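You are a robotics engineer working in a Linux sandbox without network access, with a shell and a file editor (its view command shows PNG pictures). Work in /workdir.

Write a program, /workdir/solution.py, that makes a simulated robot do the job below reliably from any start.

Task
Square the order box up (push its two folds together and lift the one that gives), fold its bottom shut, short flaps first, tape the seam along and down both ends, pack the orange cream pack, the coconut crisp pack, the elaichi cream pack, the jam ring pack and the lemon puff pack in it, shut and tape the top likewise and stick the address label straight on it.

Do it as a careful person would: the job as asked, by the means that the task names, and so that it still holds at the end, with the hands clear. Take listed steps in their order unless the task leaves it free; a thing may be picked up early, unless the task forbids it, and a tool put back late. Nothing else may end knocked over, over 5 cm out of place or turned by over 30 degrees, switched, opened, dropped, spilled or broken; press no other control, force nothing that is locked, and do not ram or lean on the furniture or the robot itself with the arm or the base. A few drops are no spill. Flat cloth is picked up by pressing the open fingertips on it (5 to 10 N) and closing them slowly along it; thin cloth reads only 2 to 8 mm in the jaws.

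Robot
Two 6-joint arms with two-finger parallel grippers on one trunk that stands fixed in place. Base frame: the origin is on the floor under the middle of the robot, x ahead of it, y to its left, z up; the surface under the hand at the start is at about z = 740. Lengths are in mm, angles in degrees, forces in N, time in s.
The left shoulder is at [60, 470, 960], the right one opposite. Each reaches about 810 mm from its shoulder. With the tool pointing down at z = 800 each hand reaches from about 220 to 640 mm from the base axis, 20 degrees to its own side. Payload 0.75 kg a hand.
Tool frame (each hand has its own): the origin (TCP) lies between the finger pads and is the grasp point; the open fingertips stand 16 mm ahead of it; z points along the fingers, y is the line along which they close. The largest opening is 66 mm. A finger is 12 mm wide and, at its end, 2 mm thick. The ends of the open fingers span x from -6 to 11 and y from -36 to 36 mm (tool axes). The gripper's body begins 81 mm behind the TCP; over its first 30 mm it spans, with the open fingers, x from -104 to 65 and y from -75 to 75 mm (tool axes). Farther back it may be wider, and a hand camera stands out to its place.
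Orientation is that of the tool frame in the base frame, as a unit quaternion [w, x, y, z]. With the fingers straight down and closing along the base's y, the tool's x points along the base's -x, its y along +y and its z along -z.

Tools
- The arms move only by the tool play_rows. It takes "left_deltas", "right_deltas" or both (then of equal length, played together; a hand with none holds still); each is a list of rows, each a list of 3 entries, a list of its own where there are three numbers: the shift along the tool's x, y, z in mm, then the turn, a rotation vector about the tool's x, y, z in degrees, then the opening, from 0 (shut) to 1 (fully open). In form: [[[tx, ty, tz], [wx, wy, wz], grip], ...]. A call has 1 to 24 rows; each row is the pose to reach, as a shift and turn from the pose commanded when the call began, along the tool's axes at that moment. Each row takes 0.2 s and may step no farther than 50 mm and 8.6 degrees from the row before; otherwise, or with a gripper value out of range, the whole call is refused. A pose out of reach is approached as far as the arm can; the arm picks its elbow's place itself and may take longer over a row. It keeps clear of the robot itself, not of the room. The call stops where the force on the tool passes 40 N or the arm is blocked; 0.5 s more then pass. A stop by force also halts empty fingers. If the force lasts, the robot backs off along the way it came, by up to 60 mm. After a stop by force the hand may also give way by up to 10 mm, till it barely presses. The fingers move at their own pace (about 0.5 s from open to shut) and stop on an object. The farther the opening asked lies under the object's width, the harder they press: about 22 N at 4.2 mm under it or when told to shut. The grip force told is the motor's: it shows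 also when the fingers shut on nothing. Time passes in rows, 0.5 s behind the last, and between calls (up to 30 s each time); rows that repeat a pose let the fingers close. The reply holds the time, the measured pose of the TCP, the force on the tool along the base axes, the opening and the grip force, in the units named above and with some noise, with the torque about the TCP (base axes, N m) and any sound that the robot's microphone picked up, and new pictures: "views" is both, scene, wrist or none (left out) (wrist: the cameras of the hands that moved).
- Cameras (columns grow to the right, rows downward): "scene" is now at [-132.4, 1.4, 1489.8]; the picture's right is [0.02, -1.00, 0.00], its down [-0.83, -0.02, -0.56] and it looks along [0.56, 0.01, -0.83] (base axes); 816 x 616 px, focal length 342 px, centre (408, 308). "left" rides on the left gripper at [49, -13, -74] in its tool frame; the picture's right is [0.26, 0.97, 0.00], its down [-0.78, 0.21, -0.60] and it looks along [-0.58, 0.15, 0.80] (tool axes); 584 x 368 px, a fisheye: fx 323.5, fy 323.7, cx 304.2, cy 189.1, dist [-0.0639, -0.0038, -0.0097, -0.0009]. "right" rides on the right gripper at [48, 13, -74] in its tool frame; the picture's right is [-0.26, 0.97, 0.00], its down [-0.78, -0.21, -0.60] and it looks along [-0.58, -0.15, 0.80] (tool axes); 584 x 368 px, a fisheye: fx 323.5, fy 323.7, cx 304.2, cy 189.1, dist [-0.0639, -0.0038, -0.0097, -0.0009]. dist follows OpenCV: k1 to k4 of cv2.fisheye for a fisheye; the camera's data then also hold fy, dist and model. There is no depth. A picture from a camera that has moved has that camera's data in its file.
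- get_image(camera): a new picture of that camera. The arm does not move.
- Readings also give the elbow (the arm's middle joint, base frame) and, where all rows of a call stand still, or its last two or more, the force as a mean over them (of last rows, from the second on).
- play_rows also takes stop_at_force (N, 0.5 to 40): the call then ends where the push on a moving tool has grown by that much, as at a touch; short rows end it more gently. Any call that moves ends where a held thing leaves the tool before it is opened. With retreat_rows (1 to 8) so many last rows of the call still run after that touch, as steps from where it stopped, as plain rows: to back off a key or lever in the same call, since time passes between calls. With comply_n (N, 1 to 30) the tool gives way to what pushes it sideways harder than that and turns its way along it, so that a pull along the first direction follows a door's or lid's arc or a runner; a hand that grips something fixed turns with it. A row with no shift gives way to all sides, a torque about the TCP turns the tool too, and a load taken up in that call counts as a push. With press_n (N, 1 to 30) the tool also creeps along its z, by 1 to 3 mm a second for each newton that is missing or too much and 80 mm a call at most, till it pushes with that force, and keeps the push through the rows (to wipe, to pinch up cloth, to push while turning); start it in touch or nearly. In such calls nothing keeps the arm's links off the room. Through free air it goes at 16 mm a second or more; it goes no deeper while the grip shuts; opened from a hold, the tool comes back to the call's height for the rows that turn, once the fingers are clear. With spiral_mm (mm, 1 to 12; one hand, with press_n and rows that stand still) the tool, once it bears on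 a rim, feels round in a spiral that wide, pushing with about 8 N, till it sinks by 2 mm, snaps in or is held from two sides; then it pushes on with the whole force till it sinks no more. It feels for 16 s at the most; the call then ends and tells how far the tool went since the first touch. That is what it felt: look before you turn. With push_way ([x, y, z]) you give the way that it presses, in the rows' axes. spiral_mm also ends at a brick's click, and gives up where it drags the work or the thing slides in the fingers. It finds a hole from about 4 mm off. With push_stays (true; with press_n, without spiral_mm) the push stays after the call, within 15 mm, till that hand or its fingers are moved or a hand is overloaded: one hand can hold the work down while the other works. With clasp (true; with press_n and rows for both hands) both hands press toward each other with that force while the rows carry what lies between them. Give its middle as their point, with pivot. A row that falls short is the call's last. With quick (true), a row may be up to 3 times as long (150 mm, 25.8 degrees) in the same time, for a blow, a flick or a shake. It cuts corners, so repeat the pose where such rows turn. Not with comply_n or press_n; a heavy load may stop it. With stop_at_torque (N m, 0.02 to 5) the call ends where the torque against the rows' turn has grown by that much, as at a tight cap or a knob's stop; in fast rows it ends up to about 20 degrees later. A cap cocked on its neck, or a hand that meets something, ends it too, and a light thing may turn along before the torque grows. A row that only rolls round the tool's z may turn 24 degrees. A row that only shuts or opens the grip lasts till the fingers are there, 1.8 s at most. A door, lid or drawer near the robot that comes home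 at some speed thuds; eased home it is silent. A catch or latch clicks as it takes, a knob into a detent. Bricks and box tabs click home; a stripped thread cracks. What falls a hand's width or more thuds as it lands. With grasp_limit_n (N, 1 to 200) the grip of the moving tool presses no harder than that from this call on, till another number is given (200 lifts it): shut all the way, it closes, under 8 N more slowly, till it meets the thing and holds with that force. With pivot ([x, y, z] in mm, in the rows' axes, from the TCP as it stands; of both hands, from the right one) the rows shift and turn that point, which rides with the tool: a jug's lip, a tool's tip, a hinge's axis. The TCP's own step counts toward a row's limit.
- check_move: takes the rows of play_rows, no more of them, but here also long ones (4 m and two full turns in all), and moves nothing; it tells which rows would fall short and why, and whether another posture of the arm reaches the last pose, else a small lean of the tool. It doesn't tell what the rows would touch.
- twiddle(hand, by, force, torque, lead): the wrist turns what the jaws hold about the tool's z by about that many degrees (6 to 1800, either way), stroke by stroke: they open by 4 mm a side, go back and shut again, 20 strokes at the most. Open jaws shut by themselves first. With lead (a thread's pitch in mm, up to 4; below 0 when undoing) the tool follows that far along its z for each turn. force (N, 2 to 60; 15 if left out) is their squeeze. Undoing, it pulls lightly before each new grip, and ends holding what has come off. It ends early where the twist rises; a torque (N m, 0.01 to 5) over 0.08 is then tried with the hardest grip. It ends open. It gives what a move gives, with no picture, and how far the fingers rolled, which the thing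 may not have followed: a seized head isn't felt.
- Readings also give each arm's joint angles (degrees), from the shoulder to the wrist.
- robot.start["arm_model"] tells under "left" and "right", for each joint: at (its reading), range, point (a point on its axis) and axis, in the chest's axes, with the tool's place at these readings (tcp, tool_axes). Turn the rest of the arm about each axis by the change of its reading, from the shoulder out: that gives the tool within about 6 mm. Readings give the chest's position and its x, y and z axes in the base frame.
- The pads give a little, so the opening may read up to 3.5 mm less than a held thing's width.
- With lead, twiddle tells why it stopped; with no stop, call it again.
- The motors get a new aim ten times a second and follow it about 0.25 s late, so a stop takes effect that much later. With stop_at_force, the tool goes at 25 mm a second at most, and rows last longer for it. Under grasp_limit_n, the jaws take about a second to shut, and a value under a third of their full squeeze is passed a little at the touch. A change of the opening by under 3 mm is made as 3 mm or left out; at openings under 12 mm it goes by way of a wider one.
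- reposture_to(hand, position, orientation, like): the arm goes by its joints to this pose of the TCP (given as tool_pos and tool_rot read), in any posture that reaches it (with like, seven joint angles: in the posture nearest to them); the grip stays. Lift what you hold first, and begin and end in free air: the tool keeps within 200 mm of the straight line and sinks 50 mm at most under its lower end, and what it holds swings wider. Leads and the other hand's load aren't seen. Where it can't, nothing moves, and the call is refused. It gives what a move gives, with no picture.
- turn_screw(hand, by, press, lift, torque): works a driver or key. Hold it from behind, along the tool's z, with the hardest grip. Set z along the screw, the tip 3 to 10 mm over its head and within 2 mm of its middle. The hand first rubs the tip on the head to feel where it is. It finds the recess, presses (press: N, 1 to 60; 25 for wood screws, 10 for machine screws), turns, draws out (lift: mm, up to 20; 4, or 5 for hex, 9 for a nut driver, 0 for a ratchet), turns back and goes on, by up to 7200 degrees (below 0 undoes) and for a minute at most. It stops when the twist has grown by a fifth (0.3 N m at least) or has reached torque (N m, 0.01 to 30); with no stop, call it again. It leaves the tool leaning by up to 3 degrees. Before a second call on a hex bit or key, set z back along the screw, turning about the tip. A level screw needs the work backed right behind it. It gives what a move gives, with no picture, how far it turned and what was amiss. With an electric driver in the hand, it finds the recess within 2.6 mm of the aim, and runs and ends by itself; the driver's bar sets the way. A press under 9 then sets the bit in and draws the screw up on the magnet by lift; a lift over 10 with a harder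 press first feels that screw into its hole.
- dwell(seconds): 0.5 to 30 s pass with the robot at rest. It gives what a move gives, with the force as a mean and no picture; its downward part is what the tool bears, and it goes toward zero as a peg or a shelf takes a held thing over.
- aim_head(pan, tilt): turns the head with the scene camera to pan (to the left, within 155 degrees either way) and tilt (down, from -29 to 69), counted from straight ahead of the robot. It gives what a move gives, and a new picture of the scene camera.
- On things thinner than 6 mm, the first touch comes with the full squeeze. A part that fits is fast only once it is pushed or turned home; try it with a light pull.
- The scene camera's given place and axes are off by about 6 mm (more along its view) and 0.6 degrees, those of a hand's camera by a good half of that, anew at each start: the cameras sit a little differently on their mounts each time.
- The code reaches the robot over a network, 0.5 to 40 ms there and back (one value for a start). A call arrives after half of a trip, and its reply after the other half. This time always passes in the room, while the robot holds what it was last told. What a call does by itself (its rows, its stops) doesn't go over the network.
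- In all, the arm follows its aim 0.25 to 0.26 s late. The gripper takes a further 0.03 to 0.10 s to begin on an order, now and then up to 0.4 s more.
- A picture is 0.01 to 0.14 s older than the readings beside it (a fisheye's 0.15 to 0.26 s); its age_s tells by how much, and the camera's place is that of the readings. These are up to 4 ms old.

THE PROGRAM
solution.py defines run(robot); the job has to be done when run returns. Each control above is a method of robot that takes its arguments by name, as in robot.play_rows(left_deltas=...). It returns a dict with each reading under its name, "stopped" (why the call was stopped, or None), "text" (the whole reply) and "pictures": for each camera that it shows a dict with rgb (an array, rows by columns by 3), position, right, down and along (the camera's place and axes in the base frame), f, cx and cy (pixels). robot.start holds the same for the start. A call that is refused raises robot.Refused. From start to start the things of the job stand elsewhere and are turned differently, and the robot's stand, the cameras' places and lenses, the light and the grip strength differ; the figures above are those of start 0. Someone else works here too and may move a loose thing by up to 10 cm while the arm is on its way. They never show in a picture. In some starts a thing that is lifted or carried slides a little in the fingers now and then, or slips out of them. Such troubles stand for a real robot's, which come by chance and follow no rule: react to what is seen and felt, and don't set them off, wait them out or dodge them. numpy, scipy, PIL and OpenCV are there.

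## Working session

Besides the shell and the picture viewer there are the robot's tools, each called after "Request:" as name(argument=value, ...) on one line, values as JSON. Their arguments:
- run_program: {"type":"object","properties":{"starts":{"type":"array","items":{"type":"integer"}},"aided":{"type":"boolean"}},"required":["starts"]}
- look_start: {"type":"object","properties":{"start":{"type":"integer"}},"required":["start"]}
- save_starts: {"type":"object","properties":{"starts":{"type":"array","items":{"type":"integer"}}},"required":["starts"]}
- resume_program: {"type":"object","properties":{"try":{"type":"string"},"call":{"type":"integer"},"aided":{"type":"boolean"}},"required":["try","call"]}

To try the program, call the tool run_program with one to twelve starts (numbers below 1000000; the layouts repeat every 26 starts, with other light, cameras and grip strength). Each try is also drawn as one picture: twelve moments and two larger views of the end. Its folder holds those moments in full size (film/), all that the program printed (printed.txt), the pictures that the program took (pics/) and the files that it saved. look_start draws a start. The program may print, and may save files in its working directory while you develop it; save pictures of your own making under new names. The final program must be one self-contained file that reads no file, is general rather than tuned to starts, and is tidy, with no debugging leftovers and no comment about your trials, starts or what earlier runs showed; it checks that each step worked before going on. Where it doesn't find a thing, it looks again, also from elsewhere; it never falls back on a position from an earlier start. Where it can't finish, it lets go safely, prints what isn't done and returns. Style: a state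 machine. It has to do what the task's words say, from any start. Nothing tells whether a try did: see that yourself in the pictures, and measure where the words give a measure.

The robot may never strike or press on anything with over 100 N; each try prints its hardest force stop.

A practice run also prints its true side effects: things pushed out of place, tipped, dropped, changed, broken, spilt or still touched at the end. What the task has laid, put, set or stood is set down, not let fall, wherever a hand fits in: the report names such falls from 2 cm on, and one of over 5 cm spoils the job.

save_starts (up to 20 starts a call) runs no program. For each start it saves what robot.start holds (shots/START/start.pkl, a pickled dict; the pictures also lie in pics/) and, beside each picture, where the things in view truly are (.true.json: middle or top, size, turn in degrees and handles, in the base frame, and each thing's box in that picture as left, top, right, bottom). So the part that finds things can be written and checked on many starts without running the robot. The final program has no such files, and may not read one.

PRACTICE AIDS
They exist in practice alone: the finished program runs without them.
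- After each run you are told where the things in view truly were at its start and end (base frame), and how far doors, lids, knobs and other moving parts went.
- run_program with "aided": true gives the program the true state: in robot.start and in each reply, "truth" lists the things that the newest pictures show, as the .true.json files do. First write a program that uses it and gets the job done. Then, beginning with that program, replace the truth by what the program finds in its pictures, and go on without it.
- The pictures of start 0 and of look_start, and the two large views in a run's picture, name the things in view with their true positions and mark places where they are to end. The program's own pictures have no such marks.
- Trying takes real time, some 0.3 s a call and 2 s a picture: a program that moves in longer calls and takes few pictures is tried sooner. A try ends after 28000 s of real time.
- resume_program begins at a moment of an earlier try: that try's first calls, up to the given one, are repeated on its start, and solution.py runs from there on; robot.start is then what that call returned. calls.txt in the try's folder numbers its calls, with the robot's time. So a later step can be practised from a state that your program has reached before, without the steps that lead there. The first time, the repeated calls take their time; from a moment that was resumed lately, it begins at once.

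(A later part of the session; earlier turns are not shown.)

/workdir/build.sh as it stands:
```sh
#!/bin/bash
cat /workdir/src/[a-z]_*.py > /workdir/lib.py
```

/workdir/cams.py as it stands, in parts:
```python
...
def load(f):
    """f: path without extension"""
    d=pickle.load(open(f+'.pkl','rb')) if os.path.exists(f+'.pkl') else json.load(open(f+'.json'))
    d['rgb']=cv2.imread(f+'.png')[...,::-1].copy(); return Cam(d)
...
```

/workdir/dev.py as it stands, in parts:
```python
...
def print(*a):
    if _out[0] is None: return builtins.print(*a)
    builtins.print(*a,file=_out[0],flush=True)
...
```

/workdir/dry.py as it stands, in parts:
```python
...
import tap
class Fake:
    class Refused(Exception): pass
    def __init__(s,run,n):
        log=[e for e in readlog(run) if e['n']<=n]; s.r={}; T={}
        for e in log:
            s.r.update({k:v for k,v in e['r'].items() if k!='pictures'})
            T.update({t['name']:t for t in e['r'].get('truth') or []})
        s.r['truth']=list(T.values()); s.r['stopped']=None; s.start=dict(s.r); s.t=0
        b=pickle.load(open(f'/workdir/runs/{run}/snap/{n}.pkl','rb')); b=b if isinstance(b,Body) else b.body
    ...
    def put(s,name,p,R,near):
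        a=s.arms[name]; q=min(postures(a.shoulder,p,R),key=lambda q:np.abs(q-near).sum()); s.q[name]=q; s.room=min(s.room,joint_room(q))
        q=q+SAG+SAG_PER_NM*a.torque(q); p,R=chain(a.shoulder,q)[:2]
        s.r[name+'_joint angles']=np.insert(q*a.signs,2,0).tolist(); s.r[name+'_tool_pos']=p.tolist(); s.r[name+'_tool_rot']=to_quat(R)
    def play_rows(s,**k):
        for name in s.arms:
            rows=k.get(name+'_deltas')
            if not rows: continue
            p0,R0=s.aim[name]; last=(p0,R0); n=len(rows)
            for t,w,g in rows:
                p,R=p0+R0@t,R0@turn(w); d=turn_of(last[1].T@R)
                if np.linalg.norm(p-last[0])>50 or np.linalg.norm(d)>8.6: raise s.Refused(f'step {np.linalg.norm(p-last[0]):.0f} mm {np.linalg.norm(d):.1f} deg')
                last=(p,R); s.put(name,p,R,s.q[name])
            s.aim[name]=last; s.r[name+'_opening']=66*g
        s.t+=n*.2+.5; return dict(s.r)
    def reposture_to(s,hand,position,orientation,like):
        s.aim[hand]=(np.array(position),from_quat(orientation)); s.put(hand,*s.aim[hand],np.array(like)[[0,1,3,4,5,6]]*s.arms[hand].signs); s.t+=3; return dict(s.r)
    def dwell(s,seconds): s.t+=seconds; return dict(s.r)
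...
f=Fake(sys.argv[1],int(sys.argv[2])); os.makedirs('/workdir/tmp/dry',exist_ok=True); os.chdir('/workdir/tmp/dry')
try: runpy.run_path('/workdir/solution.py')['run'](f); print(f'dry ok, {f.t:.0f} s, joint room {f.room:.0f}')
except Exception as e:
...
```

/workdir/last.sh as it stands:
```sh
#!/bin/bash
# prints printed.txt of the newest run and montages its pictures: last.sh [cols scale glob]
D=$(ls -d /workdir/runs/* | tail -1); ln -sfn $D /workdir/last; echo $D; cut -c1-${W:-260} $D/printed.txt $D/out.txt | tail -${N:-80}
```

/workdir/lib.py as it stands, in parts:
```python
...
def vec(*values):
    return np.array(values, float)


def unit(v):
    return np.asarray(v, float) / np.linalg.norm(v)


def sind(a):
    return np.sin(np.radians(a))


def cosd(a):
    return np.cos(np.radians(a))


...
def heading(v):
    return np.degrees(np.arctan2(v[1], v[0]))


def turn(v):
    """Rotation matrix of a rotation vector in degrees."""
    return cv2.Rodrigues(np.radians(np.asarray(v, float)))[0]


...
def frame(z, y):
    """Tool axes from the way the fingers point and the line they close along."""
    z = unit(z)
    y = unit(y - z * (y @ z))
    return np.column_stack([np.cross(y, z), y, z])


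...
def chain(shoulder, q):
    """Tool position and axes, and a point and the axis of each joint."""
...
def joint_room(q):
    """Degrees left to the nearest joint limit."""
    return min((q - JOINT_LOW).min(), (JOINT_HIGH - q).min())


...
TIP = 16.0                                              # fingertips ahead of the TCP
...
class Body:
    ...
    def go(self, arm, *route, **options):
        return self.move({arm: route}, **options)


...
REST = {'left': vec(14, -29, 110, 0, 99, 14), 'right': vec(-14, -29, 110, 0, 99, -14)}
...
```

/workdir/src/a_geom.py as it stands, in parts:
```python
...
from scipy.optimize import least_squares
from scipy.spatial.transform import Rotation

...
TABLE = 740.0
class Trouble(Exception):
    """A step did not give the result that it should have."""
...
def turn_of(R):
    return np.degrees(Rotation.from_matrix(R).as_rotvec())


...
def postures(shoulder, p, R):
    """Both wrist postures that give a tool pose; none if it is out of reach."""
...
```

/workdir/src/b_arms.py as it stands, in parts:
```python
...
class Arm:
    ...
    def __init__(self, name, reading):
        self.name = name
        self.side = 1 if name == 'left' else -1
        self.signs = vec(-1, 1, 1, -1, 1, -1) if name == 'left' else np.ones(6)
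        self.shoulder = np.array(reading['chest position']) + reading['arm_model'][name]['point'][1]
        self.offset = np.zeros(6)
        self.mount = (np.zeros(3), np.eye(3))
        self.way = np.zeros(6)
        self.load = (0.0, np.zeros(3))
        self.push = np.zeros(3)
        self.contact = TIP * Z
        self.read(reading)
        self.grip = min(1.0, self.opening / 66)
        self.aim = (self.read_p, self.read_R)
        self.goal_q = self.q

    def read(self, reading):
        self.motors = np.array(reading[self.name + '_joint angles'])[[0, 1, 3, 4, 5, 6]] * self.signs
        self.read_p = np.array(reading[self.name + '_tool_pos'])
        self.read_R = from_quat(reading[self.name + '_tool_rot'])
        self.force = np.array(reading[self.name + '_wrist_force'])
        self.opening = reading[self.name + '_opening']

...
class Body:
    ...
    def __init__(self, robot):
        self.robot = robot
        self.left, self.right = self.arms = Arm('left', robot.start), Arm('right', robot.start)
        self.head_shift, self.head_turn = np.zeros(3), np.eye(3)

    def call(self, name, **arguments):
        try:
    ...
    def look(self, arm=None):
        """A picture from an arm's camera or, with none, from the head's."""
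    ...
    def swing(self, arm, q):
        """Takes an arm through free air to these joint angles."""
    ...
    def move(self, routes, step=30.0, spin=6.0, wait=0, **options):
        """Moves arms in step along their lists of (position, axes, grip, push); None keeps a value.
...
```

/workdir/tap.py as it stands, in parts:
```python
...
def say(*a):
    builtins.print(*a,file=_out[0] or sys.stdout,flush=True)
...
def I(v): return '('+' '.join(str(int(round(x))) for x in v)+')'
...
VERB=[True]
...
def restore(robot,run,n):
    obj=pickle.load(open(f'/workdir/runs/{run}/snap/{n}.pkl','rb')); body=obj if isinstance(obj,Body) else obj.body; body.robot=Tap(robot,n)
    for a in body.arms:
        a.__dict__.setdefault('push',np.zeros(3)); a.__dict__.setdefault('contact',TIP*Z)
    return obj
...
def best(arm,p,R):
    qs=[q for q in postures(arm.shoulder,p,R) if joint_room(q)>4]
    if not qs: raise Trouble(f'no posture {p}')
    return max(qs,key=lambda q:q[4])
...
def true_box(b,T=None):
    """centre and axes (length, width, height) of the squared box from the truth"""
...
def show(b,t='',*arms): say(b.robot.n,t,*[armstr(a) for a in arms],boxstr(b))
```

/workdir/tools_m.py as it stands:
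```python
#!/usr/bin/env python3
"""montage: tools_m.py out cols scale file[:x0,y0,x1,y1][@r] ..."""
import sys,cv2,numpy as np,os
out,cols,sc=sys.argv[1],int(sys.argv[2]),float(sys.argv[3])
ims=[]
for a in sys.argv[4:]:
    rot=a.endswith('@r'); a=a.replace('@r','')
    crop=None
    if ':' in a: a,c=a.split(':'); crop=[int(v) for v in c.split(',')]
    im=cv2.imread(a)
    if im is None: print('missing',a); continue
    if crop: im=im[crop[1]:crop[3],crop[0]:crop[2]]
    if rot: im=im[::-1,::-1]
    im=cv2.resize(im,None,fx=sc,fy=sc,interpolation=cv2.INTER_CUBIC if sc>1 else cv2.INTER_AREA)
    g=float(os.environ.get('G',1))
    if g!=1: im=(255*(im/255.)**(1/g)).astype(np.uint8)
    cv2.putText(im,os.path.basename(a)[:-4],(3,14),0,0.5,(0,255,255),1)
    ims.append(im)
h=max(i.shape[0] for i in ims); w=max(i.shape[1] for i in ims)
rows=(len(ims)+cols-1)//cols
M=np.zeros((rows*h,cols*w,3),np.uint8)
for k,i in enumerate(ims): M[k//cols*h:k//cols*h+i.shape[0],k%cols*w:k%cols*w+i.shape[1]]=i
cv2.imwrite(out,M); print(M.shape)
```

```bash
cd /workdir && cat runs/036_start1/solution.py && cat > solution.py <<'E'
import sys; sys.path.insert(0,'/workdir')
from tap import *
def run(robot):
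    b=restore(robot,'036_start1',113); L,R=b.arms; O=np.zeros(3); VERB[0]=False
    def both(*W,**k): return b.move({L:[w[0] for w in W],R:[w[1] for w in W]},**k)
    G=[a.goal for a in b.arms]; l=unit((G[0][0]-G[1][0])*vec(1,1,0))
    both([(p-Z*13,T) for p,T in G],step=6); show(b,'down',L,R)
    both([(p-Z*13,T,None,O) for p,T in G],[(p-Z*13+l*s*20,T) for s,(p,T) in zip((1,-1),G)],step=8); show(b,'free',L,R)
    both([(p+Z*60+l*s*40,T) for s,(p,T) in zip((1,-1),G)])
    p,B,_=true_box(b); l=unit(B[:,0]*vec(1,1,0)); w=np.cross(Z,l); 
    if p[2]<860: p=vec(393,-55,885)
    def flap(a,lean,out=0,r=55,up=0):
        res=[]
        for s in(1,-1):
            n=s*l*cosd(a)+Z*sind(a); T=frame(-Z*cosd(lean)-s*l*sind(lean),w*s)
            c=min((vec(-4,0,17),vec(8,0,17)),key=lambda c:n@T@c)
            res.append((p+s*l*130+Z*(49+up)+r*(Z*cosd(a)-s*l*sind(a))+n*(4+out)-T@c,T,.6,O))
        return res
    for a,t in zip(b.arms,flap(0,35,15,65)): b.swing(a,best(a,t[0]+unit(t[0]-p)*30,t[1]))
    both(flap(0,35,15,65)); b.look(); show(b,'ready'); say(I(L.q),I(R.q))
    K=[(0,35,0,65),(45,30,0,60),(90,25,0,55),(115,20,0,55),(135,15,0,55)]
    for k0,k1 in zip(K,K[1:]): both(*[flap(*k) for k in np.linspace(k0,k1,6)[1:]],step=10); show(b,k1,L,R); say(I(L.q),I(R.q))
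    b.call('dwell',seconds=15); show(b,'held')
    both(flap(115,20),flap(90,20),flap(70,20),flap(60,20,20),step=10,wait=5); show(b,'free')
    both(flap(45,20,0,60,70))
    for a in b.arms: b.swing(a,REST[a.name])
    b.look(); show(b,'end')
E
python dry.py 036_start1 113
```

```text
import sys; sys.path.insert(0,'/workdir')
from tap import *
def run(robot):
    b=restore(robot,'030_start1',104); L,R=b.arms; O=np.zeros(3); VERB[0]=False
    def both(*W,**k): return b.move({L:[w[0] for w in W],R:[w[1] for w in W]},**k)
    p0,B0=vec(421,-41,834),np.column_stack([turn(Z*2)[:,1],Z,turn(Z*2)[:,0]])
    def hands(p,B,tl,tr,f,out=0):
        res=[]
        for s,t in((1,tl),(-1,tr)):
            n=s*B[:,0]; T=frame(-n*cosd(t)-B[:,1]*sind(t),-B[:,2])
            res.append((p+B[:,1]*15+n*(133+out)-T@vec(2+6*s*np.clip(t/10,-1,1),0,17),T,.8,-n*f))
        return res
    def state(k):
        x,y,z,tip,yaw,tl,tr,f=k; return hands(vec(x,y,z),turn(Z*yaw)@turn(B0[:,0]*tip)@B0,tl,tr,f)
    b.swing(L,REST['left'])
    W=hands(p0,B0,10,10,0,30)
    for a,w in zip(b.arms,W): b.swing(a,min(postures(a.shoulder,w[0]+Z*100,w[1]),key=lambda q:q[4])); say(I(a.q))
    both(W); both(hands(p0,B0,10,10,0,3),hands(p0,B0,10,10,8),step=10,wait=2); show(b,'clasp',L,R)
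    K=[(*p0,0,0,10,10,8),(405,-40,860,0,0,10,10,8),(395,-55,930,30,0,5,5,8),(395,-55,930,60,0,0,0,8),(390,-55,900,90,0,0,0,8),(385,-55,900,90,20,12,-15,8),(385,-55,900,90,40,25,-30,8),(385,-55,900,90,62,38,-46,8),(385,-55,885,90,62,38,-46,8)]
    for k0,k1 in zip(K,K[1:]):
        both(*[state(k) for k in np.linspace(k0,k1,7)[1:]]); show(b,I(k1[3:5]),L,R); say(I(L.q),I(R.q))
    B=turn(Z*62)@turn(B0[:,0]*90)@B0; p=vec(385,-55,885)
    both(hands(p,B,38,-46,0),hands(p,B,38,-46,0,20),step=10); b.look(); show(b,'free')
    both([(w[0]-w[1][:,2]*70+Z*110,w[1]) for w in hands(p,B,38,-46,0,20)])
    for a in b.arms: b.swing(a,REST[a.name])
    b.look(); show(b,'end')
dry ok, 44 s, joint room 15
```

Request:
resume_program(try="036_start1", call=113, aided=true)

```text
start 1: the program ran to its end; ended at 248 s after 19 calls; force stops 0; side effects: none; picture: runs/038_start1/film.png
truly, at the start (base frame, mm): order box middle [421.0, 104.0, 742.0], turned -84.0 degrees; orange cream pack middle [313.0, 355.0, 766.0], turned -84.0 degrees; order box inside top [374.0, 99.0, 833.0], turned -84.0 degrees; coconut crisp pack middle [376.0, 367.0, 766.0], turned -87.0 degrees; elaichi cream pack middle [440.0, 367.0, 766.0], turned -83.0 degrees; jam ring pack middle [503.0, 379.0, 766.0], turned -86.0 degrees; lemon puff pack middle [568.0, 379.0, 766.0], turned -84.0 degrees; address label middle [637.0, -190.0, 815.0], turned -90.0 degrees; order box back bottom flap middle [340.0, -85.0, 752.0], turned to 0.0 degrees (shut 90.0, open 0.0); order box back wall middle [438.0, -75.0, 752.0], turned to 178.0 degrees (shut 90.0, open 0.0); order box front bottom flap middle [322.0, 94.0, 742.0], turned to 0.0 degrees (shut 90.0, open 0.0); order box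 left bottom flap middle [322.0, 135.0, 749.0], turned to 0.0 degrees (shut 90.0, open 0.0); order box left wall middle [417.0, 144.0, 749.0], turned to 2.0 degrees (shut 90.0, open 0.0); order tray middle [440.0, 370.0, 746.0], turned -85.0 degrees; order box back top flap middle [537.0, -65.0, 752.0], turned to 0.0 degrees (shut 90.0, open 0.0); order box front top flap middle [519.0, 114.0, 742.0], turned to 0.0 degrees (shut 90.0, open 0.0)
truly, at the end (base frame, mm): order box middle [302.0, -58.0, 884.0], turned -85.0 degrees; orange cream pack middle [313.0, 355.0, 766.0], turned -84.0 degrees; order box inside top [394.0, -49.0, 931.0], turned -85.0 degrees; coconut crisp pack middle [376.0, 367.0, 766.0], turned -87.0 degrees; elaichi cream pack middle [440.0, 367.0, 766.0], turned -83.0 degrees; jam ring pack middle [503.0, 379.0, 766.0], turned -86.0 degrees; lemon puff pack middle [568.0, 379.0, 766.0], turned -84.0 degrees; address label middle [637.0, -190.0, 815.0], turned -90.0 degrees; red tape gun middle [421.0, -334.0, 769.0], turned -9.0 degrees; order box right wall middle [406.0, -184.0, 884.0], turned to 87.9 degrees (shut 90.0, open 0.0); order tray middle [440.0, 370.0, 746.0], turned -85.0 degrees; order box right bottom flap middle [404.0, -140.0, 944.0], turned to 76.3 degrees (shut 90.0, open 0.0)
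truly, parts that move: order box back bottom flap turns from 90 (shut) to 0 (open) degrees: 0 at the start, -1.6 to 0 on the way, -1.4 at the end; order box back wall turns from 90 (shut) to 0 (open) degrees: 178 at the start, 89.1 to 178 on the way, 92.1 at the end; order box front bottom flap turns from 90 (shut) to 0 (open) degrees: 0 at the start, -1.5 to 0.1 on the way, -1.4 at the end; order box left bottom flap turns from 90 (shut) to 0 (open) degrees: 0 at the start, 0 to 121.6 on the way, 73.4 at the end; order box left wall turns from 90 (shut) to 0 (open) degrees: 2 at the start, 2 to 90.9 on the way, 87.9 at the end; order box back top flap turns from 90 (shut) to 0 (open) degrees: 0 at the start, 0 to 0 on the way, 0 at the end; order box front top flap turns from 90 (shut) to 0 (open) degrees: 0 at the start, 0 to 0.3 on the way, 0.3 at the end; order box right wall turns from 90 (shut) to 0 (open) degrees: 90.9 at the start, 80.6 to 90.9 on the way, 87.9 at the end
```

```bash
cd /workdir && ./last.sh | cut -c1-260; ls last/p
```

```text
/workdir/runs/038_start1
114 down L(396 93 888) lag(-2 -2 1) push(1 -7 -1) F(-2 10 4) o53 R(412 -204 889) lag(-1 0 2) push(0 8 -2) F(-2 -10 3) o53 box(394 -55 884) l93/0 w/0 h/-90 e4 lw=87 rw=87
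115 free L(396 115 888) lag(-1 0 1) push(1 0 -1) F(3 -2 -2) o53 R(413 -224 885) lag(-1 0 -2) push(0 -1 2) F(3 1 -2) o53 box(395 -55 884) l93/0 w/0 h/-90 e5 lw=87 rw=87
121 ready box(395 -55 884) l92/-0 w/0 h/-90 e4 lw=87 rw=87
(-37 11 93 -32 56 -116) (21 5 101 36 66 96)
122 (45, 30, 0, 60) L(400 59 992) lag(10 8 3) push(0 -4 -3) F(-3 6 1) o40 R(409 -171 991) lag(9 -10 2) push(-1 5 -3) F(-1 -7 4) o40 box(395 -54 884) l94/-0 w/0 h/-90 e4 lbf=34 lw=86 rbf=34 rw=86
(-43 20 80 -23 59 -128) (30 11 95 30 62 107)
123 (90, 25, 0, 55) L(403 31 960) lag(11 7 5) push(-2 -3 -4) F(-2 6 3) o40 R(407 -142 960) lag(9 -9 5) push(-1 4 -5) F(2 -4 7) o40 box(396 -53 884) l95/-0 w/0 h/-90 e3 bbf=-2 lbf=78 lw=88 rbf=80 rw=88
(-46 28 73 -18 60 -134) (35 16 92 24 59 113)
124 (115, 20, 0, 55) L(400 29 939) lag(8 3 8) push(-2 0 -4) F(0 2 4) o40 R(404 -137 936) lag(5 -2 5) push(-1 1 -4) F(-2 -2 4) o40 box(393 -53 884) l95/0 w/0 h/-90 e3 lbf=102 lw=88 rbf=108 rw=88
(-48 31 71 -14 62 -137) (37 18 92 19 59 117)
125 (135, 15, 0, 55) L(393 31 922) lag(1 -3 7) push(-2 2 -3) F(-2 0 3) o40 R(398 -138 919) lag(-1 5 4) push(-1 -2 -2) F(-2 0 2) o40 box(393 -53 884) l95/-0 w/0 h/-90 e3 lbf=120 lw=88 rbf=126 rw=88
(-49 33 70 -10 65 -139) (39 20 91 14 60 120)
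126 held box(393 -53 884) l95/-0 w/0 h/-90 e3 lbf=122 lw=88 rbf=126 rw=88
127 free box(394 -53 884) l95/-0 w/0 h/-90 e3 lbf=73 lw=88 rbf=76 rw=88
132 end box(395 -53 883) l94/0 w/-1 h/-89 e2 rbf=76 rw=88
121_scene.pkl
121_scene.png
132_scene.pkl
132_scene.png
```

```bash
cd /workdir && ./tools_m.py tmp/m.png 2 1.6 last/p/121_scene.png:170,100,660,420 last/p/132_scene.png:170,100,660,420
```

```text
(512, 1568, 3)
```

View /workdir/tmp/m.png

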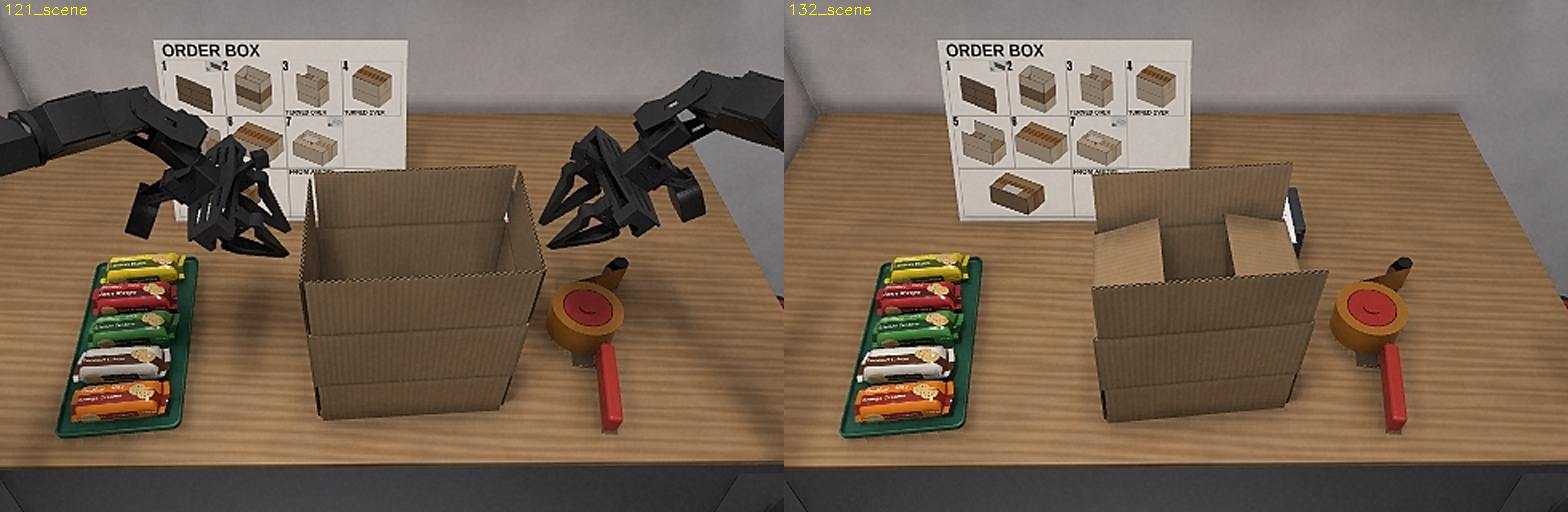

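```bash
cd /workdir && cat runs/009_start*/solution.py | head -40; python - <<'E'
s=open('dry.py').read()
s=s.replace("class Fake:","""from scipy.spatial import cKDTree
def _box(x,y,z,n=5): return np.array([(a,b,c) for a in np.linspace(*x,n) for b in np.linspace(*y,n+3) for c in np.linspace(*z,3)])
def hand_points(o):
    P=[_box((-22,22),(-76,76),(-97,-71)),_box((40,62),(-24,24),(-90,-70)),_box((-42,20),(-35,35),(-200,-97)),_box((-42,20),(-35,35),(-170,-120))]
    P.append(np.array([(x,y,z) for x,z in((-100,-92),(-117,-117),(-80,-135),(-70,-105),(-50,-120)) for y in(-23,0,23)]))
    for z in np.linspace(17,-70,12):
        x0,x1=np.interp(-z,(-17,48),(-4,-27)),np.interp(-z,(-17,25,48),(8,16,27)); y1=o/2+min(25,2+(17-z)*.47)
        P.append(np.array([(x,s*y,z) for x in np.linspace(x0,x1,3) for s in(1,-1) for y in(o/2+(17-z)*.12,y1)]))
    return np.vstack(P)
def line():
    import traceback; return [t.lineno for t in traceback.extract_stack() if 'solution' in t.filename or 'steps' in t.filename]
class Fake:
    def check(s):
        P={}
        for n,a in s.arms.items():
            p,R,J,_=chain(a.shoulder,s.q[n]+a.offset); P[n]=p+hand_points(s.r[n+'_opening'])@R.T
            arm=np.linspace(J[2],J[3],12); P[n]=np.vstack([P[n]]+[arm+d*30 for d in(X,-X,Y,-Y,Z,-Z)])
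        A=np.vstack(list(P.values()))
        for k,v in(('hands',cKDTree(P['left']).query(P['right'])[0].min()),('table',A[:,2].min()-740),('stand',np.maximum(A[:,0]-170,A[:,2]-833).min()),('pitch',min(abs(q[4]) for q in s.q.values())),('room',min(joint_room(q) for q in s.q.values()))):
            if v<s.low.get(k,(1e9,))[0]: s.low[k]=(round(float(v)),line())
    low={}""")
s=s.replace("last=(p,R); s.put(name,p,R,s.q[name])","last=(p,R); s.put(name,p,R,s.q[name]); Q.setdefault(name,[]).append((s.q[name],66*g))")
s=s.replace("    def play_rows(s,**k):\n","    def play_rows(s,**k):\n        Q={}\n")
s=s.replace("        s.t+=n*.2+.5;","        for i in range(n):\n            for name in Q: s.q[name],s.r[name+'_opening']=Q[name][i]\n            s.check()\n        s.t+=n*.2+.5;")
s=s.replace("s.t+=3; return","s.t+=3; s.check(); return")
s=s.replace("joint room {f.room:.0f}'","',f.low")
open('dry.py','w').write(s)
E
python dry.py 036_start1 113
```

```text
import sys; sys.path.insert(0,'/workdir')
from dev import *
def run(robot):
    b=Bot(robot,('008_start5',11)); L,R=b.L,b.R
    b.pic(); rol,G=gun_in_hand(b); d=-X
    b.go(L,*lookpose('left',A(420,-100,770),A(0,-1,-0.7),300,Z))
    for y,lean,x0,x1,dz in((-60,50,480,380,-8),(-120,0,470,370,-20),(-180,-30,440,360,-8),(-60,10,330,450,-8)):
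        print('pass',y,lean)
        t=gun_pose(rol,G,A(x0,y,800),d,lean); b.go(R,*t)
        b.go(R,*gun_pose(rol,G,A(x0,y,762+dz),d,lean),step=8,hold=5)
        b.by(R,X*(x1-x0),step=6,hold=2); b.pic('left'); b.tell('gun','back wall'); gun_in_hand(b)
        b.by(R,Z*60,step=8)
    b.by(R,A(0,-100,60)); b.pic('left'); b.pic()
dry ok, 44 s,  {'hands': (86, [24, 5]), 'table': (75, [7, 5]), 'stand': (100, [7, 5]), 'pitch': (57, [22, 5]), 'room': (15, [9, 5])}
```

```bash
cd /workdir && cat > steps.py <<'E'
from tap import *
O=np.zeros(3)
def both(b,*W,**k): return b.move({b.left:[w[0] for w in W],b.right:[w[1] for w in W]},**k)
def keys(K,n=6):
    for k0,k1 in zip(K,K[1:]): yield k1,np.linspace(k0,k1,n)[1:]
def site(b):
    p,B,_=true_box(b); l=unit(B[:,0]*vec(1,1,0)); l=l if l@vec(-1,1,0)>0 else -l
    return p,l,np.cross(Z,l)
def lean(way,a): return -Z*cosd(a)-unit(way)*sind(a)
def yaw_by_flaps(b,c1,psi1):
    c,l,_=site(b); psi=heading(l)
    def at(c,psi,up,g):
        l=turn(Z*psi)[:,0]; return [(c+s*l*132+Z*(122+up),frame(-Z,l),g,O) for s in(1,-1)]
    for a,t in zip(b.arms,at(c,psi,55,.6)): b.swing(a,best(a,*t[:2]))
    both(b,at(c,psi,50,.6),at(c,psi,0,.6),step=15); both(b,at(c,psi,0,0),wait=4); show(b,'pinch',*b.arms)
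    both(b,at(c,psi,12,0),*[at(c+(c1-c)*k,psi+(psi1-psi)*k,12,0) for k in np.linspace(0,1,8)[1:]],step=15,spin=4); show(b,'turned',*b.arms)
    both(b,at(c1,psi1,0,0),step=6); both(b,at(c1,psi1,0,.6),wait=3); both(b,at(c1,psi1,50,.6)); show(b,'down')
def short_flaps(b):
    p,l,w=site(b)
    def flap(a,t,out=0,r=55,f=0):
        res=[]
        for s in(1,-1):
            n=s*l*cosd(a)+Z*sind(a); T=frame(lean(s*l,t),w*s)
            c=min((vec(-4,0,17),vec(8,0,17)),key=lambda c:n@T@c)
            res.append((p+s*l*130+Z*49+r*(Z*cosd(a)-s*l*sind(a))+n*(4+out)-T@c,T,.6,-n*f))
        return res
    for a,t in zip(b.arms,flap(0,30,15,65)): b.swing(a,best(a,t[0]+unit(t[0]-p)*40,t[1]))
    both(b,flap(0,30,15,65))
    for k,ks in keys([(0,30,0,65,0),(45,28,0,60,4),(90,25,0,55,5),(115,20,0,55,5),(138,15,0,55,5)]): both(b,*[flap(*k) for k in ks],step=10); show(b,k,*b.arms)
    b.call('dwell',seconds=15); show(b,'held')
    both(b,flap(115,20,0,55,2),flap(90,20),flap(70,20),flap(60,20,20),step=10); 
    both(b,flap(20,20,0,150)); show(b,'free')
def long_flaps(b):
    p,l,w=site(b); L,R=b.arms
    def flap(a,out=0,f=0,gap=0):
        res=[]
        for s,T,e,r in((-1,frame(lean(l,20),w),gap,70),(1,frame(lean(w-l*.4,45),l),-gap,68)):
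            n=s*w*cosd(a)+Z*sind(a); c=vec(0,-20,17) if s<0 else min((vec(-4,0,17),vec(8,0,17)),key=lambda c:n@T@c)
            res.append((p+l*(e+45)+s*w*90+Z*53+r*(Z*cosd(a)-s*w*sind(a))+n*(4+out)-T@c,T,.6 if s<0 else 0,-n*f))
        return res
    for a,t in zip(b.arms,flap(0,15)): b.swing(a,best(a,t[0]+Z*50,t[1])); say(I(a.q))
    both(b,flap(0,15))
    for k,ks in keys([(0,0,0,0),(25,0,2.5,5),(50,0,5,18),(75,0,6,25),(90,0,7,25)]): both(b,*[flap(*k) for k in ks],step=10); show(b,k,*b.arms)
    b.look(); b.call('dwell',seconds=10); show(b,'held')
    q,T=L.goal; L.contact=TIP*Z; b.go(L,(q,T,None,-Z*15)); show(b,'press',L)
    q,T=R.goal; b.go(R,(q,T,None,O),(q+Z*30+w*20,T),(q+Z*100+w*80,T)); show(b,'alone',L)
    b.swing(R,REST['right']); b.look(); show(b,'end',L)
E
cat > solution.py <<'E'
import sys; sys.path.insert(0,'/workdir')
from steps import *
def run(robot):
    b=restore(robot,'038_start1',116); L,R=b.arms; VERB[0]=False
    c1=vec(390,-80,884)
    yaw_by_flaps(b,c1,135)
    if robot.__class__.__name__=='Fake':
        import steps; steps.site=lambda b:(c1,turn(Z*135)[:,0],turn(Z*135)[:,1])
    short_flaps(b); long_flaps(b)
E
python dry.py 038_start1 116; grep '^(' tmp/dry/out.txt
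```

```text
DRY FAILED Trouble('no posture [ 528.8 -218.8 1032.9]') [9, 27]
```

```bash
cd /workdir && python - <<'E'
s=open('steps.py').read()
a=s.index("def short_flaps"); z=s.index("def long_flaps")
s=s[:a]+'''def short_flaps(b):
    p,l,w=site(b)
    def flap(a,t,out=0,r=55,f=0):
        res=[]
        for s,arm in zip((1,-1),b.arms):
            n=s*l*cosd(a)+Z*sind(a); T=frame(lean(s*l,t),l); arm.contact=vec(0,20*s,17)
            res.append((p+s*l*130+Z*49+r*(Z*cosd(a)-s*l*sind(a))+n*(4+out)-T@arm.contact,T,.6,-n*f))
        return res
    for k,ks in keys([(0,0,18,58,0),(0,5,0,62,0),(45,20,0,62,4),(90,25,0,58,5),(115,25,0,58,5),(136,25,0,58,5)]): both(b,*[flap(*k) for k in ks],step=10); show(b,k,*b.arms)
    b.call('dwell',seconds=15); show(b,'held')
    both(b,flap(115,25,0,58,2),flap(90,25),flap(70,20),flap(45,15,0,80),step=15); 
    both(b,flap(20,10,0,125)); show(b,'free')
'''+s[z:]
s=s.replace("wait=3); both(b,at(c1,psi1,50,.6)); show","wait=3); show")
open('steps.py','w').write(s)
E
python dry.py 038_start1 116; grep '^(' tmp/dry/out.txt
```

```text
DRY FAILED Trouble('the left arm cannot reach [ 337.  -27. 1072.]') [9, 29, 3]
```

```bash
cd /workdir && sed -i 's/flap(70,20),flap(45,15,0,80),step=15); /flap(70,25),flap(45,30,0,80),step=15); /; s/both(b,flap(20,10,0,125)); show/both(b,flap(20,38,0,120)); show/' steps.py && python dry.py 038_start1 116; grep '^(' tmp/dry/out.txt
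```

```text
DRY FAILED Trouble('no posture [ 417.    18.9 1073. ]') [9, 38]
```

```bash
cd /workdir && sed -i 's/frame(lean(l,20),w),gap,70/frame(lean(l,35-a\/6),w),gap,70/; s/b.swing(a,best(a,t\[0\]+Z\*50,t\[1\])); say(I(a.q))/b.swing(a,best(a,t[0]+Z*40,t[1])); say(I(a.q))/' steps.py && python dry.py 038_start1 116; grep '^(' tmp/dry/out.txt
```

```text
dry ok, 74 s,  {'hands': (11, [9, 40, 3]), 'table': (143, [6, 14]), 'stand': (110, [9, 28, 3]), 'pitch': (21, [9, 40, 3]), 'room': (5, [9, 38])}
(-53 21 69 6 56 170)
(52 -18 122 19 34 -11)
```

```bash
cd /workdir && sed -i 's/(50,0,5,18),(75,0,6,25),(90,0,7,25)/(50,0,5,20),(75,0,6,30),(90,0,7,32)/' steps.py && python dry.py 038_start1 116
```

```text
dry ok, 74 s,  {'hands': (21, [9, 40, 3]), 'table': (143, [6, 14]), 'stand': (110, [9, 28, 3]), 'pitch': (22, [9, 43]), 'room': (5, [9, 38])}
```

Request:
resume_program(try="038_start1", call=116, aided=true)

```text
start 1: the program crashed; ended at 254 s after 14 calls; force stops 0; side effects: order box right is still touched; order box left is still touched; order box left bottom is still touched; order box right bottom is still touched; picture: runs/039_start1/film.png
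truly, at the start (base frame, mm): order box middle [421.0, 104.0, 742.0], turned -84.0 degrees; orange cream pack middle [313.0, 355.0, 766.0], turned -84.0 degrees; order box inside top [374.0, 99.0, 833.0], turned -84.0 degrees; coconut crisp pack middle [376.0, 367.0, 766.0], turned -87.0 degrees; elaichi cream pack middle [440.0, 367.0, 766.0], turned -83.0 degrees; jam ring pack middle [503.0, 379.0, 766.0], turned -86.0 degrees; lemon puff pack middle [568.0, 379.0, 766.0], turned -84.0 degrees; address label middle [637.0, -190.0, 815.0], turned -90.0 degrees; order box back bottom flap middle [340.0, -85.0, 752.0], turned to 0.0 degrees (shut 90.0, open 0.0); order box back wall middle [438.0, -75.0, 752.0], turned to 178.0 degrees (shut 90.0, open 0.0); order box front bottom flap middle [322.0, 94.0, 742.0], turned to 0.0 degrees (shut 90.0, open 0.0); order box left bottom flap middle [322.0, 135.0, 749.0], turned to 0.0 degrees (shut 90.0, open 0.0); order box left wall middle [417.0, 144.0, 749.0], turned to 2.0 degrees (shut 90.0, open 0.0); order tray middle [440.0, 370.0, 746.0], turned -85.0 degrees; order box back top flap middle [537.0, -65.0, 752.0], turned to 0.0 degrees (shut 90.0, open 0.0); order box front top flap middle [519.0, 114.0, 742.0], turned to 0.0 degrees (shut 90.0, open 0.0)
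truly, at the end (base frame, mm): order box middle [368.0, -149.0, 884.0], turned -38.0 degrees; orange cream pack middle [313.0, 355.0, 766.0], turned -84.0 degrees; order box inside top [424.0, -77.0, 931.0], turned -38.0 degrees; coconut crisp pack middle [376.0, 367.0, 766.0], turned -87.0 degrees; elaichi cream pack middle [440.0, 367.0, 766.0], turned -83.0 degrees; jam ring pack middle [503.0, 379.0, 766.0], turned -86.0 degrees; lemon puff pack middle [568.0, 379.0, 766.0], turned -84.0 degrees; address label middle [637.0, -190.0, 815.0], turned -90.0 degrees; order box left bottom flap middle [335.0, -9.0, 979.0], turned to -4.1 degrees (shut 90.0, open 0.0); order box right bottom flap middle [544.0, -174.0, 979.0], turned to 1.5 degrees (shut 90.0, open 0.0); order box left wall middle [337.0, -12.0, 884.0], turned to 74.9 degrees (shut 90.0, open 0.0); order box right wall middle [544.0, -175.0, 884.0], turned to 74.9 degrees (shut 90.0, open 0.0); order box front bottom flap middle [379.0, -135.0, 979.0], turned to 23.8 degrees (shut 90.0, open 0.0); order box back bottom flap middle [514.0, -38.0, 983.0], turned to 0.0 degrees (shut 90.0, open 0.0); order box back wall middle [514.0, -38.0, 884.0], turned to 105.1 degrees (shut 90.0, open 0.0); order box left top flap middle [337.0, -12.0, 789.0], turned to 0.0 degrees (shut 90.0, open 0.0)
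truly, parts that move: order box back bottom flap turns from 90 (shut) to 0 (open) degrees: 0 at the start, 0 to 0 on the way, 0 at the end; order box back wall turns from 90 (shut) to 0 (open) degrees: 178 at the start, 79.8 to 178 on the way, 105.1 at the end; order box front bottom flap turns from 90 (shut) to 0 (open) degrees: 0 at the start, -0.2 to 47.1 on the way, 23.8 at the end; order box left bottom flap turns from 90 (shut) to 0 (open) degrees: 0 at the start, -4.1 to 2.1 on the way, -4.1 at the end; order box left wall turns from 90 (shut) to 0 (open) degrees: 2 at the start, 2 to 100.2 on the way, 74.9 at the end; order box back top flap turns from 90 (shut) to 0 (open) degrees: 0 at the start, 0 to 0 on the way, 0 at the end; order box front top flap turns from 90 (shut) to 0 (open) degrees: 0 at the start, 0 to 0 on the way, 0 at the end; order box right wall turns from 90 (shut) to 0 (open) degrees: 86.1 at the start, 74.9 to 100.2 on the way, 74.9 at the end
Traceback (most recent call last):
  File "solution.py", line 9, in run
    short_flaps(b); long_flaps(b)
    ~~~~~~~~~~~^^^
  File "/workdir/steps.py", line 29, in short_flaps
    both(b,flap(20,38,0,120)); show(b,'free')
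    ~~~~^^^^^^^^^^^^^^^^^^^^^
  File "/workdir/steps.py", line 3, in both
    def both(b,*W,**k): return b.move({b.left:[w[0] for w in W],b.right:[w[1] for w in W]},**k)
                               ~~~~~~^^^^^^^^^^^^^^^^^^^^^^^^^^^^^^^^^^^^^^^^^^^^^^^^^^^^^^^^^^
  File "/workdir/lib.py", line 331, in move
    plans = {arm: arm.plan(path[1:] + path[-1:] * wait) for arm, path in paths.items()}
                  ~~~~~~~~^^^^^^^^^^^^^^^^^^^^^^^^^^^^^
  File "/workdir/lib.py", line 258, in plan
    new = self.solve(p, R, q)
  File "/workdir/lib.py", line 221, in solve
    raise Trouble(f'the {self.name} arm cannot reach {np.round(p)}')
lib.Trouble: the right arm cannot reach [ 479. -136. 1052.]
```

```bash
cd /workdir && ./last.sh | cut -c1-260; ls last/p
```

```text
/workdir/runs/039_start1
Traceback (most recent call last):
  File "solution.py", line 9, in run
    short_flaps(b); long_flaps(b)
    ~~~~~~~~~~~^^^
  File "/workdir/steps.py", line 29, in short_flaps
    both(b,flap(20,38,0,120)); show(b,'free')
    ~~~~^^^^^^^^^^^^^^^^^^^^^
  File "/workdir/steps.py", line 3, in both
    def both(b,*W,**k): return b.move({b.left:[w[0] for w in W],b.right:[w[1] for w in W]},**k)
                               ~~~~~~^^^^^^^^^^^^^^^^^^^^^^^^^^^^^^^^^^^^^^^^^^^^^^^^^^^^^^^^^^
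  File "/workdir/lib.py", line 331, in move
    plans = {arm: arm.plan(path[1:] + path[-1:] * wait) for arm, path in paths.items()}
                  ~~~~~~~~^^^^^^^^^^^^^^^^^^^^^^^^^^^^^
  File "/workdir/lib.py", line 258, in plan
    new = self.solve(p, R, q)
  File "/workdir/lib.py", line 221, in solve
    raise Trouble(f'the {self.name} arm cannot reach {np.round(p)}')
lib.Trouble: the right arm cannot reach [ 479. -136. 1052.]
120 pinch L(385 78 1019) lag(-3 0 13) push(4 -4 -9) F(-1 1 2) o3 R(400 -183 1014) lag(-1 3 8) push(0 -1 -7) F(1 2 8) o3 box(429 -49 892) l92/0 w/8 h/-82 e2 fbf=47 lw=88 rbf=-2 rw=88
121 turned L(295 13 1019) lag(-1 0 1) push(0 0 0) F(-2 4 -1) o2 R(480 -169 1018) lag(-3 5 0) push(0 -1 0) F(-4 -1 -2) o2 box(412 -51 894) l134/-0 w/7 h/-83 e1 fbf=47 lbf=2 lw=89 rw=89
123 down box(410 -60 887) l133/0 w/4 h/-86 e2 fbf=46 lw=88 rw=88
124 (0, 5, 0, 62, 0) L(332 25 1022) lag(1 1 6) push(1 -2 -5) F(1 1 -1) o40 R(489 -143 1016) lag(0 1 0) push(1 0 -1) F(-6 -4 -2) o40 box(424 -46 884) l133/-0 w/0 h/-90 e5 fbf=24 lw=85 rw=85
125 (45, 20, 0, 62, 4) L(338 -6 1023) lag(-21 -1 18) push(20 -25 -19) F(-16 19 14) o43 R(501 -165 1016) lag(39 -49 10) push(-10 13 -11) F(18 -11 11) o42 box(433 -73 884) l136/0 w/0 h/-90 e4 fbf=24 lw=86 rbf=4 rw=86
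126 L(335 -14 1001) lag(0 0 0) push(0 0 0) F(0 -1 0) o40 | R(505 -172 1017) lag(0 0 0) push(0 0 0) F(-4 -5 -3) o40 stopped in row 4 (right hand): the arm was blocked (hand on something outside); the comman {'stopped in row 4 (right hand)': 'the arm was blocked
126 (90, 25, 0, 58, 5) L(335 -14 1001) lag(0 0 0) push(0 0 0) F(0 -1 0) o40 R(505 -172 1017) lag(0 0 0) push(0 0 0) F(-4 -5 -3) o40 box(437 -83 884) l136/-0 w/0 h/-90 e8 fbf=24 lbf=-2 lw=81 rbf=5 rw=81
127 L(336 -21 980) lag(0 0 0) push(0 0 0) F(-2 2 -1) o40 | R(513 -180 977) lag(0 0 0) push(0 0 0) F(0 -1 -1) o40 stopped in row 14 (right hand): the arm was blocked (hand on something outside); the comma {'stopped in row 14 (right hand)': 'the arm was blocked 
127 (115, 25, 0, 58, 5) L(336 -21 980) lag(0 0 0) push(0 0 0) F(-2 2 -1) o40 R(513 -180 977) lag(0 0 0) push(0 0 0) F(0 -1 -1) o40 box(439 -90 884) l137/0 w/-0 h/-90 e10 fbf=24 lbf=-3 lw=78 rbf=2 rw=78
128 L(341 -20 955) lag(0 0 0) push(0 0 0) F(-2 3 -1) o40 | R(515 -181 957) lag(0 -1 0) push(0 0 0) F(-1 -1 1) o40 stopped in row 14 (right hand): the arm was blocked (hand on something outside); the comma {'stopped in row 14 (right hand)': 'the arm was blocked
128 (136, 25, 0, 58, 5) L(341 -20 955) lag(0 0 0) push(0 0 0) F(-2 3 -1) o40 R(515 -181 957) lag(0 -1 0) push(0 0 0) F(-1 -1 1) o40 box(441 -90 884) l137/0 w/0 h/-90 e11 fbf=24 lbf=-3 lw=78 rw=78
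129 held box(441 -91 884) l138/0 w/0 h/-90 e11 fbf=24 lbf=-3 lw=78 rw=78
130 L(339 -26 954) lag(0 0 1) push(0 0 0) F(-2 0 1) o40 | R(517 -181 957) lag(0 0 0) push(0 0 0) F(5 2 6) o39 stopped in row 10 (right hand): the arm was blocked (hand on something outside); the comma {'stopped in row 10 (right hand)': 'the arm was blocked (hals: cannot access 'last/p': No such file or directory
```

```bash
cd /workdir && cat > src/d_paths.py <<'E'


# ------------------------------------------------------- ways through free air

class Block:
    """A box-shaped piece of the room that the arms keep out of."""

    def __init__(self, centre, size, axes=np.eye(3)):
        self.centre, self.half, self.axes = np.asarray(centre, float), np.asarray(size, float) / 2, axes

    def distance(self, points):
        over = np.abs((points - self.centre) @ self.axes) - self.half
        return np.linalg.norm(np.maximum(over, 0), axis=-1) + np.minimum(over.max(-1), 0)


FURNITURE = [Block((600, 0, TABLE - 200), (2000, 2000, 400)), Block((-330, 0, 433), (1000, 1400, 800)),
             Block((-170, 0, 1200), (200, 200, 800))]


def lattice(xs, ys, zs):
    return np.stack(np.meshgrid(xs, ys, zs), -1).reshape(-1, 3).astype(float)


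PALM = np.vstack([lattice((-22, 22), np.linspace(-76, 76, 7), (-97, -71)), lattice((40, 62), (-24, 24), (-90, -70)),
                  lattice((-42, 20), (-35, 0, 35), (-120, -150, -175, -200)),
                  *(lattice([x], (-23, 23), [z]) for x, z in ((-100, -92), (-117, -117), (-80, -135), (-70, -100)))])
FINGER = vec((-4, 1, 17), (8, 1, 17), (-11, 10, 0), (11, 10, 0), (-19, 20, -25), (16, 20, -25), (-27, 25, -48),
             (27, 25, -48), (-19, 5, -25), (16, 5, -25))


def outline(arm, q):
    """Balls (centres and radii) that cover an arm and what it carries."""
    p, R, joints, _ = chain(arm.shoulder, q)
    finger = FINGER + Y * arm.grip * 33
    hand = p + np.vstack([PALM, finger, finger * (1, -1, 1), arm.carried]) @ R.T
    links = np.vstack([np.linspace(joints[1], joints[2], 7), np.linspace(joints[2], joints[3], 9)])
    return np.vstack([hand, links]), np.repeat((0.0, 40.0), (len(hand), len(links)))


def clearance(body, arm, q):
    """How far an arm at these joint angles stays from the room and from the other arm."""
    points, radii = outline(arm, q)
    other = body.left if arm is body.right else body.right
    others, other_radii = outline(other, other.goal_q)
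    room = min((block.distance(points) - radii).min() for block in FURNITURE + list(body.blocks.values()))
    return min(room, (cdist(points, others) - radii[:, None] - other_radii).min() - 10)


def leg_is_free(body, arm, one, other, margins):
    """Whether a straight way of the joints keeps its distance and is one that reposture_to takes."""
    count = int(np.abs((other - one) * (3, 3, 2, 1, 1, 0.6)).sum() / 7) + 2
    ends = np.array([chain(arm.shoulder, q)[0] for q in (one, other)])
    for k in sorted(np.linspace(0, 1, count), key=lambda k: abs(k - 0.5)):
        q = one + (other - one) * k
        p = chain(arm.shoulder, q)[0]
        if p[2] < ends[:, 2].min() - 40 or np.linalg.norm(p - ends[0] - (ends[1] - ends[0]) * k) > 170:
            return False
        margin = min(30, margins[0] + k * count * 5, margins[1] + (1 - k) * count * 5)
        if clearance(body, arm, q) < margin:
            return False
    return True


def find_way(body, arm, goal):
    """Joint angles to pass through on a free way to the goal: two trees grow towards each other."""
    random = np.random.default_rng(0)
    trees = [[([q], min(30, clearance(body, arm, q) - 3))] for q in (arm.goal_q, goal)]

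    def joins(one, other):
        return leg_is_free(body, arm, one[0][-1], other[0][-1], (one[1], other[1]))

    def nearest(tree, q):
        return sorted(tree, key=lambda node: np.abs(node[0][-1] - q).sum() + 60 * len(node[0]))

    if joins(trees[0][0], trees[1][0]):
        return [goal]
    for attempt in range(600):
        own, other = trees[attempt % 2], trees[1 - attempt % 2]
        mix = random.uniform(0, 1, 2)
        q = own[0][0][0] + (other[0][0][0] - own[0][0][0]) * mix[0]
        q[:3] += (REST[arm.name][:3] - q[:3]) * mix[1]
        q = q + random.normal(0, 1, 6) * (10, 10, 10, 20, 20, 20) * min(2, attempt / 30)
        if joint_room(q) < 8 or abs(q[4]) < 12 or clearance(body, arm, q) < 35:
            continue
        parent = next((node for node in nearest(own, q)[:2] if joins(node, ([q], 30))), None)
        if parent:
            own.append((parent[0] + [q], 30))
            for node in nearest(other, q)[:3]:
                if joins(own[-1], node):
                    way = own[-1][0] + node[0][::-1]
                    return (way[::-1] if attempt % 2 else way)[1:]
    raise Trouble(f'the {arm.name} arm finds no free way')


def travel(body, arm, goal):
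    """Takes an arm to these joint angles without touching anything."""
    for q in find_way(body, arm, goal):
        body.swing(arm, q)


def posture_for(arm, route, margin=4):
    """Joint angles for the first pose of a route from which the arm can follow all of it with most room."""
    rated = []
    for first in postures(arm.shoulder, *route[0][:2]):
        q, room = first, joint_room(first)
        for (p0, R0, *_), (p1, R1, *_) in zip(route, route[1:]):
            twist = turn_of(R0.T @ R1)
            count = int(max(np.linalg.norm(p1 - p0) / 30, np.linalg.norm(twist) / 6)) + 1
            for k in np.linspace(0, 1, count + 1)[1:]:
                found = postures(arm.shoulder, p0 + (p1 - p0) * k, R0 @ turn(twist * k))
                new = min(found, key=lambda near: np.abs(near - q).sum(), default=q + 90)
                room = min(room, joint_room(new), abs(new[4]) - 4, 2 * (22 - np.abs(new - q).max()))
                q = new
        if room > margin:
            rated.append((min(room, 20) - np.abs(first - arm.goal_q).sum() / 100, first))
    if not rated:
        raise Trouble(f'the {arm.name} arm has no posture for {np.round(route[0][0])}')
    return max(rated, key=lambda item: item[0])[1]
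E
python - <<'E'
s=open('/workdir/src/a_geom.py').read()
s=s.replace("from scipy.spatial.transform","from scipy.spatial.distance import cdist\nfrom scipy.spatial.transform"); open('/workdir/src/a_geom.py','w').write(s)
s=open('/workdir/src/b_arms.py').read()
s=s.replace("        self.contact = TIP * Z\n","        self.contact = TIP * Z\n        self.carried = np.zeros((0, 3))\n")
s=s.replace("        self.head_shift, self.head_turn = np.zeros(3), np.eye(3)\n","        self.head_shift, self.head_turn = np.zeros(3), np.eye(3)\n        self.blocks = {}\n"); open('/workdir/src/b_arms.py','w').write(s)
s=open('/workdir/tap.py').read()
s=s.replace("a.__dict__.setdefault('contact',TIP*Z)","a.__dict__.setdefault('contact',TIP*Z); a.__dict__.setdefault('carried',np.zeros((0,3)))\n    body.__dict__.setdefault('blocks',{})"); open('/workdir/tap.py','w').write(s)
E
./build.sh; cat > tmp/t.py <<'E'
import sys; sys.path.insert(0,'/workdir')
from tap import *
b=pickle.load(open('/workdir/runs/038_start1/snap/116.pkl','rb')); b2=pickle.load(open('/workdir/runs/039_start1/snap/118.pkl','rb'))
b.blocks={'box':Block((395,-55,884),(188,268,290),turn(Z*3))}
for a,a2 in zip(b.arms,b2.arms):
    a.carried=np.zeros((0,3))
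for a,a2 in zip(b.arms,b2.arms):
    print(I(a.goal_q),I(a2.goal_q))
    for k in np.linspace(0,1,9):
        q=a.goal_q+(a2.goal_q-a.goal_q)*k; print(I(chain(a.shoulder,q)[0]),round(clearance(b,a,q)),end='; ')
    t=time.time(); print('\n',[I(q) for q in find_way(b,a,a2.goal_q)],time.time()-t)
E
python tmp/t.py
```

```text
(-22 25 119 70 -76 57) (-50 37 34 0 109 -53)
(396 135 960) 39; (484 110 955) 11; (555 102 964) 30; (600 104 978) 16; (612 106 990) 8; (591 102 999) -3; (542 91 1009) 2; (471 79 1028) -19; (389 77 1061) 15; 
 ['(3 -13 109 60 -49 46)', '(-1 -16 105 45 26 7)', '(10 -29 78 31 84 -6)', '(-50 37 34 0 109 -53)'] 0.6566722393035889
(4 26 118 -88 -89 126) (40 17 67 0 96 37)
(414 -244 960) 39; (502 -224 957) 15; (576 -224 971) 43; (623 -235 991) 54; (637 -247 1005) 53; (618 -248 1012) 34; (568 -234 1017) 16; (493 -209 1030) 0; (401 -186 1061) 15; 
 ['(16 7 92 -32 29 69)', '(19 -34 86 -25 72 76)', '(40 17 67 0 96 37)'] 0.6641993522644043
```

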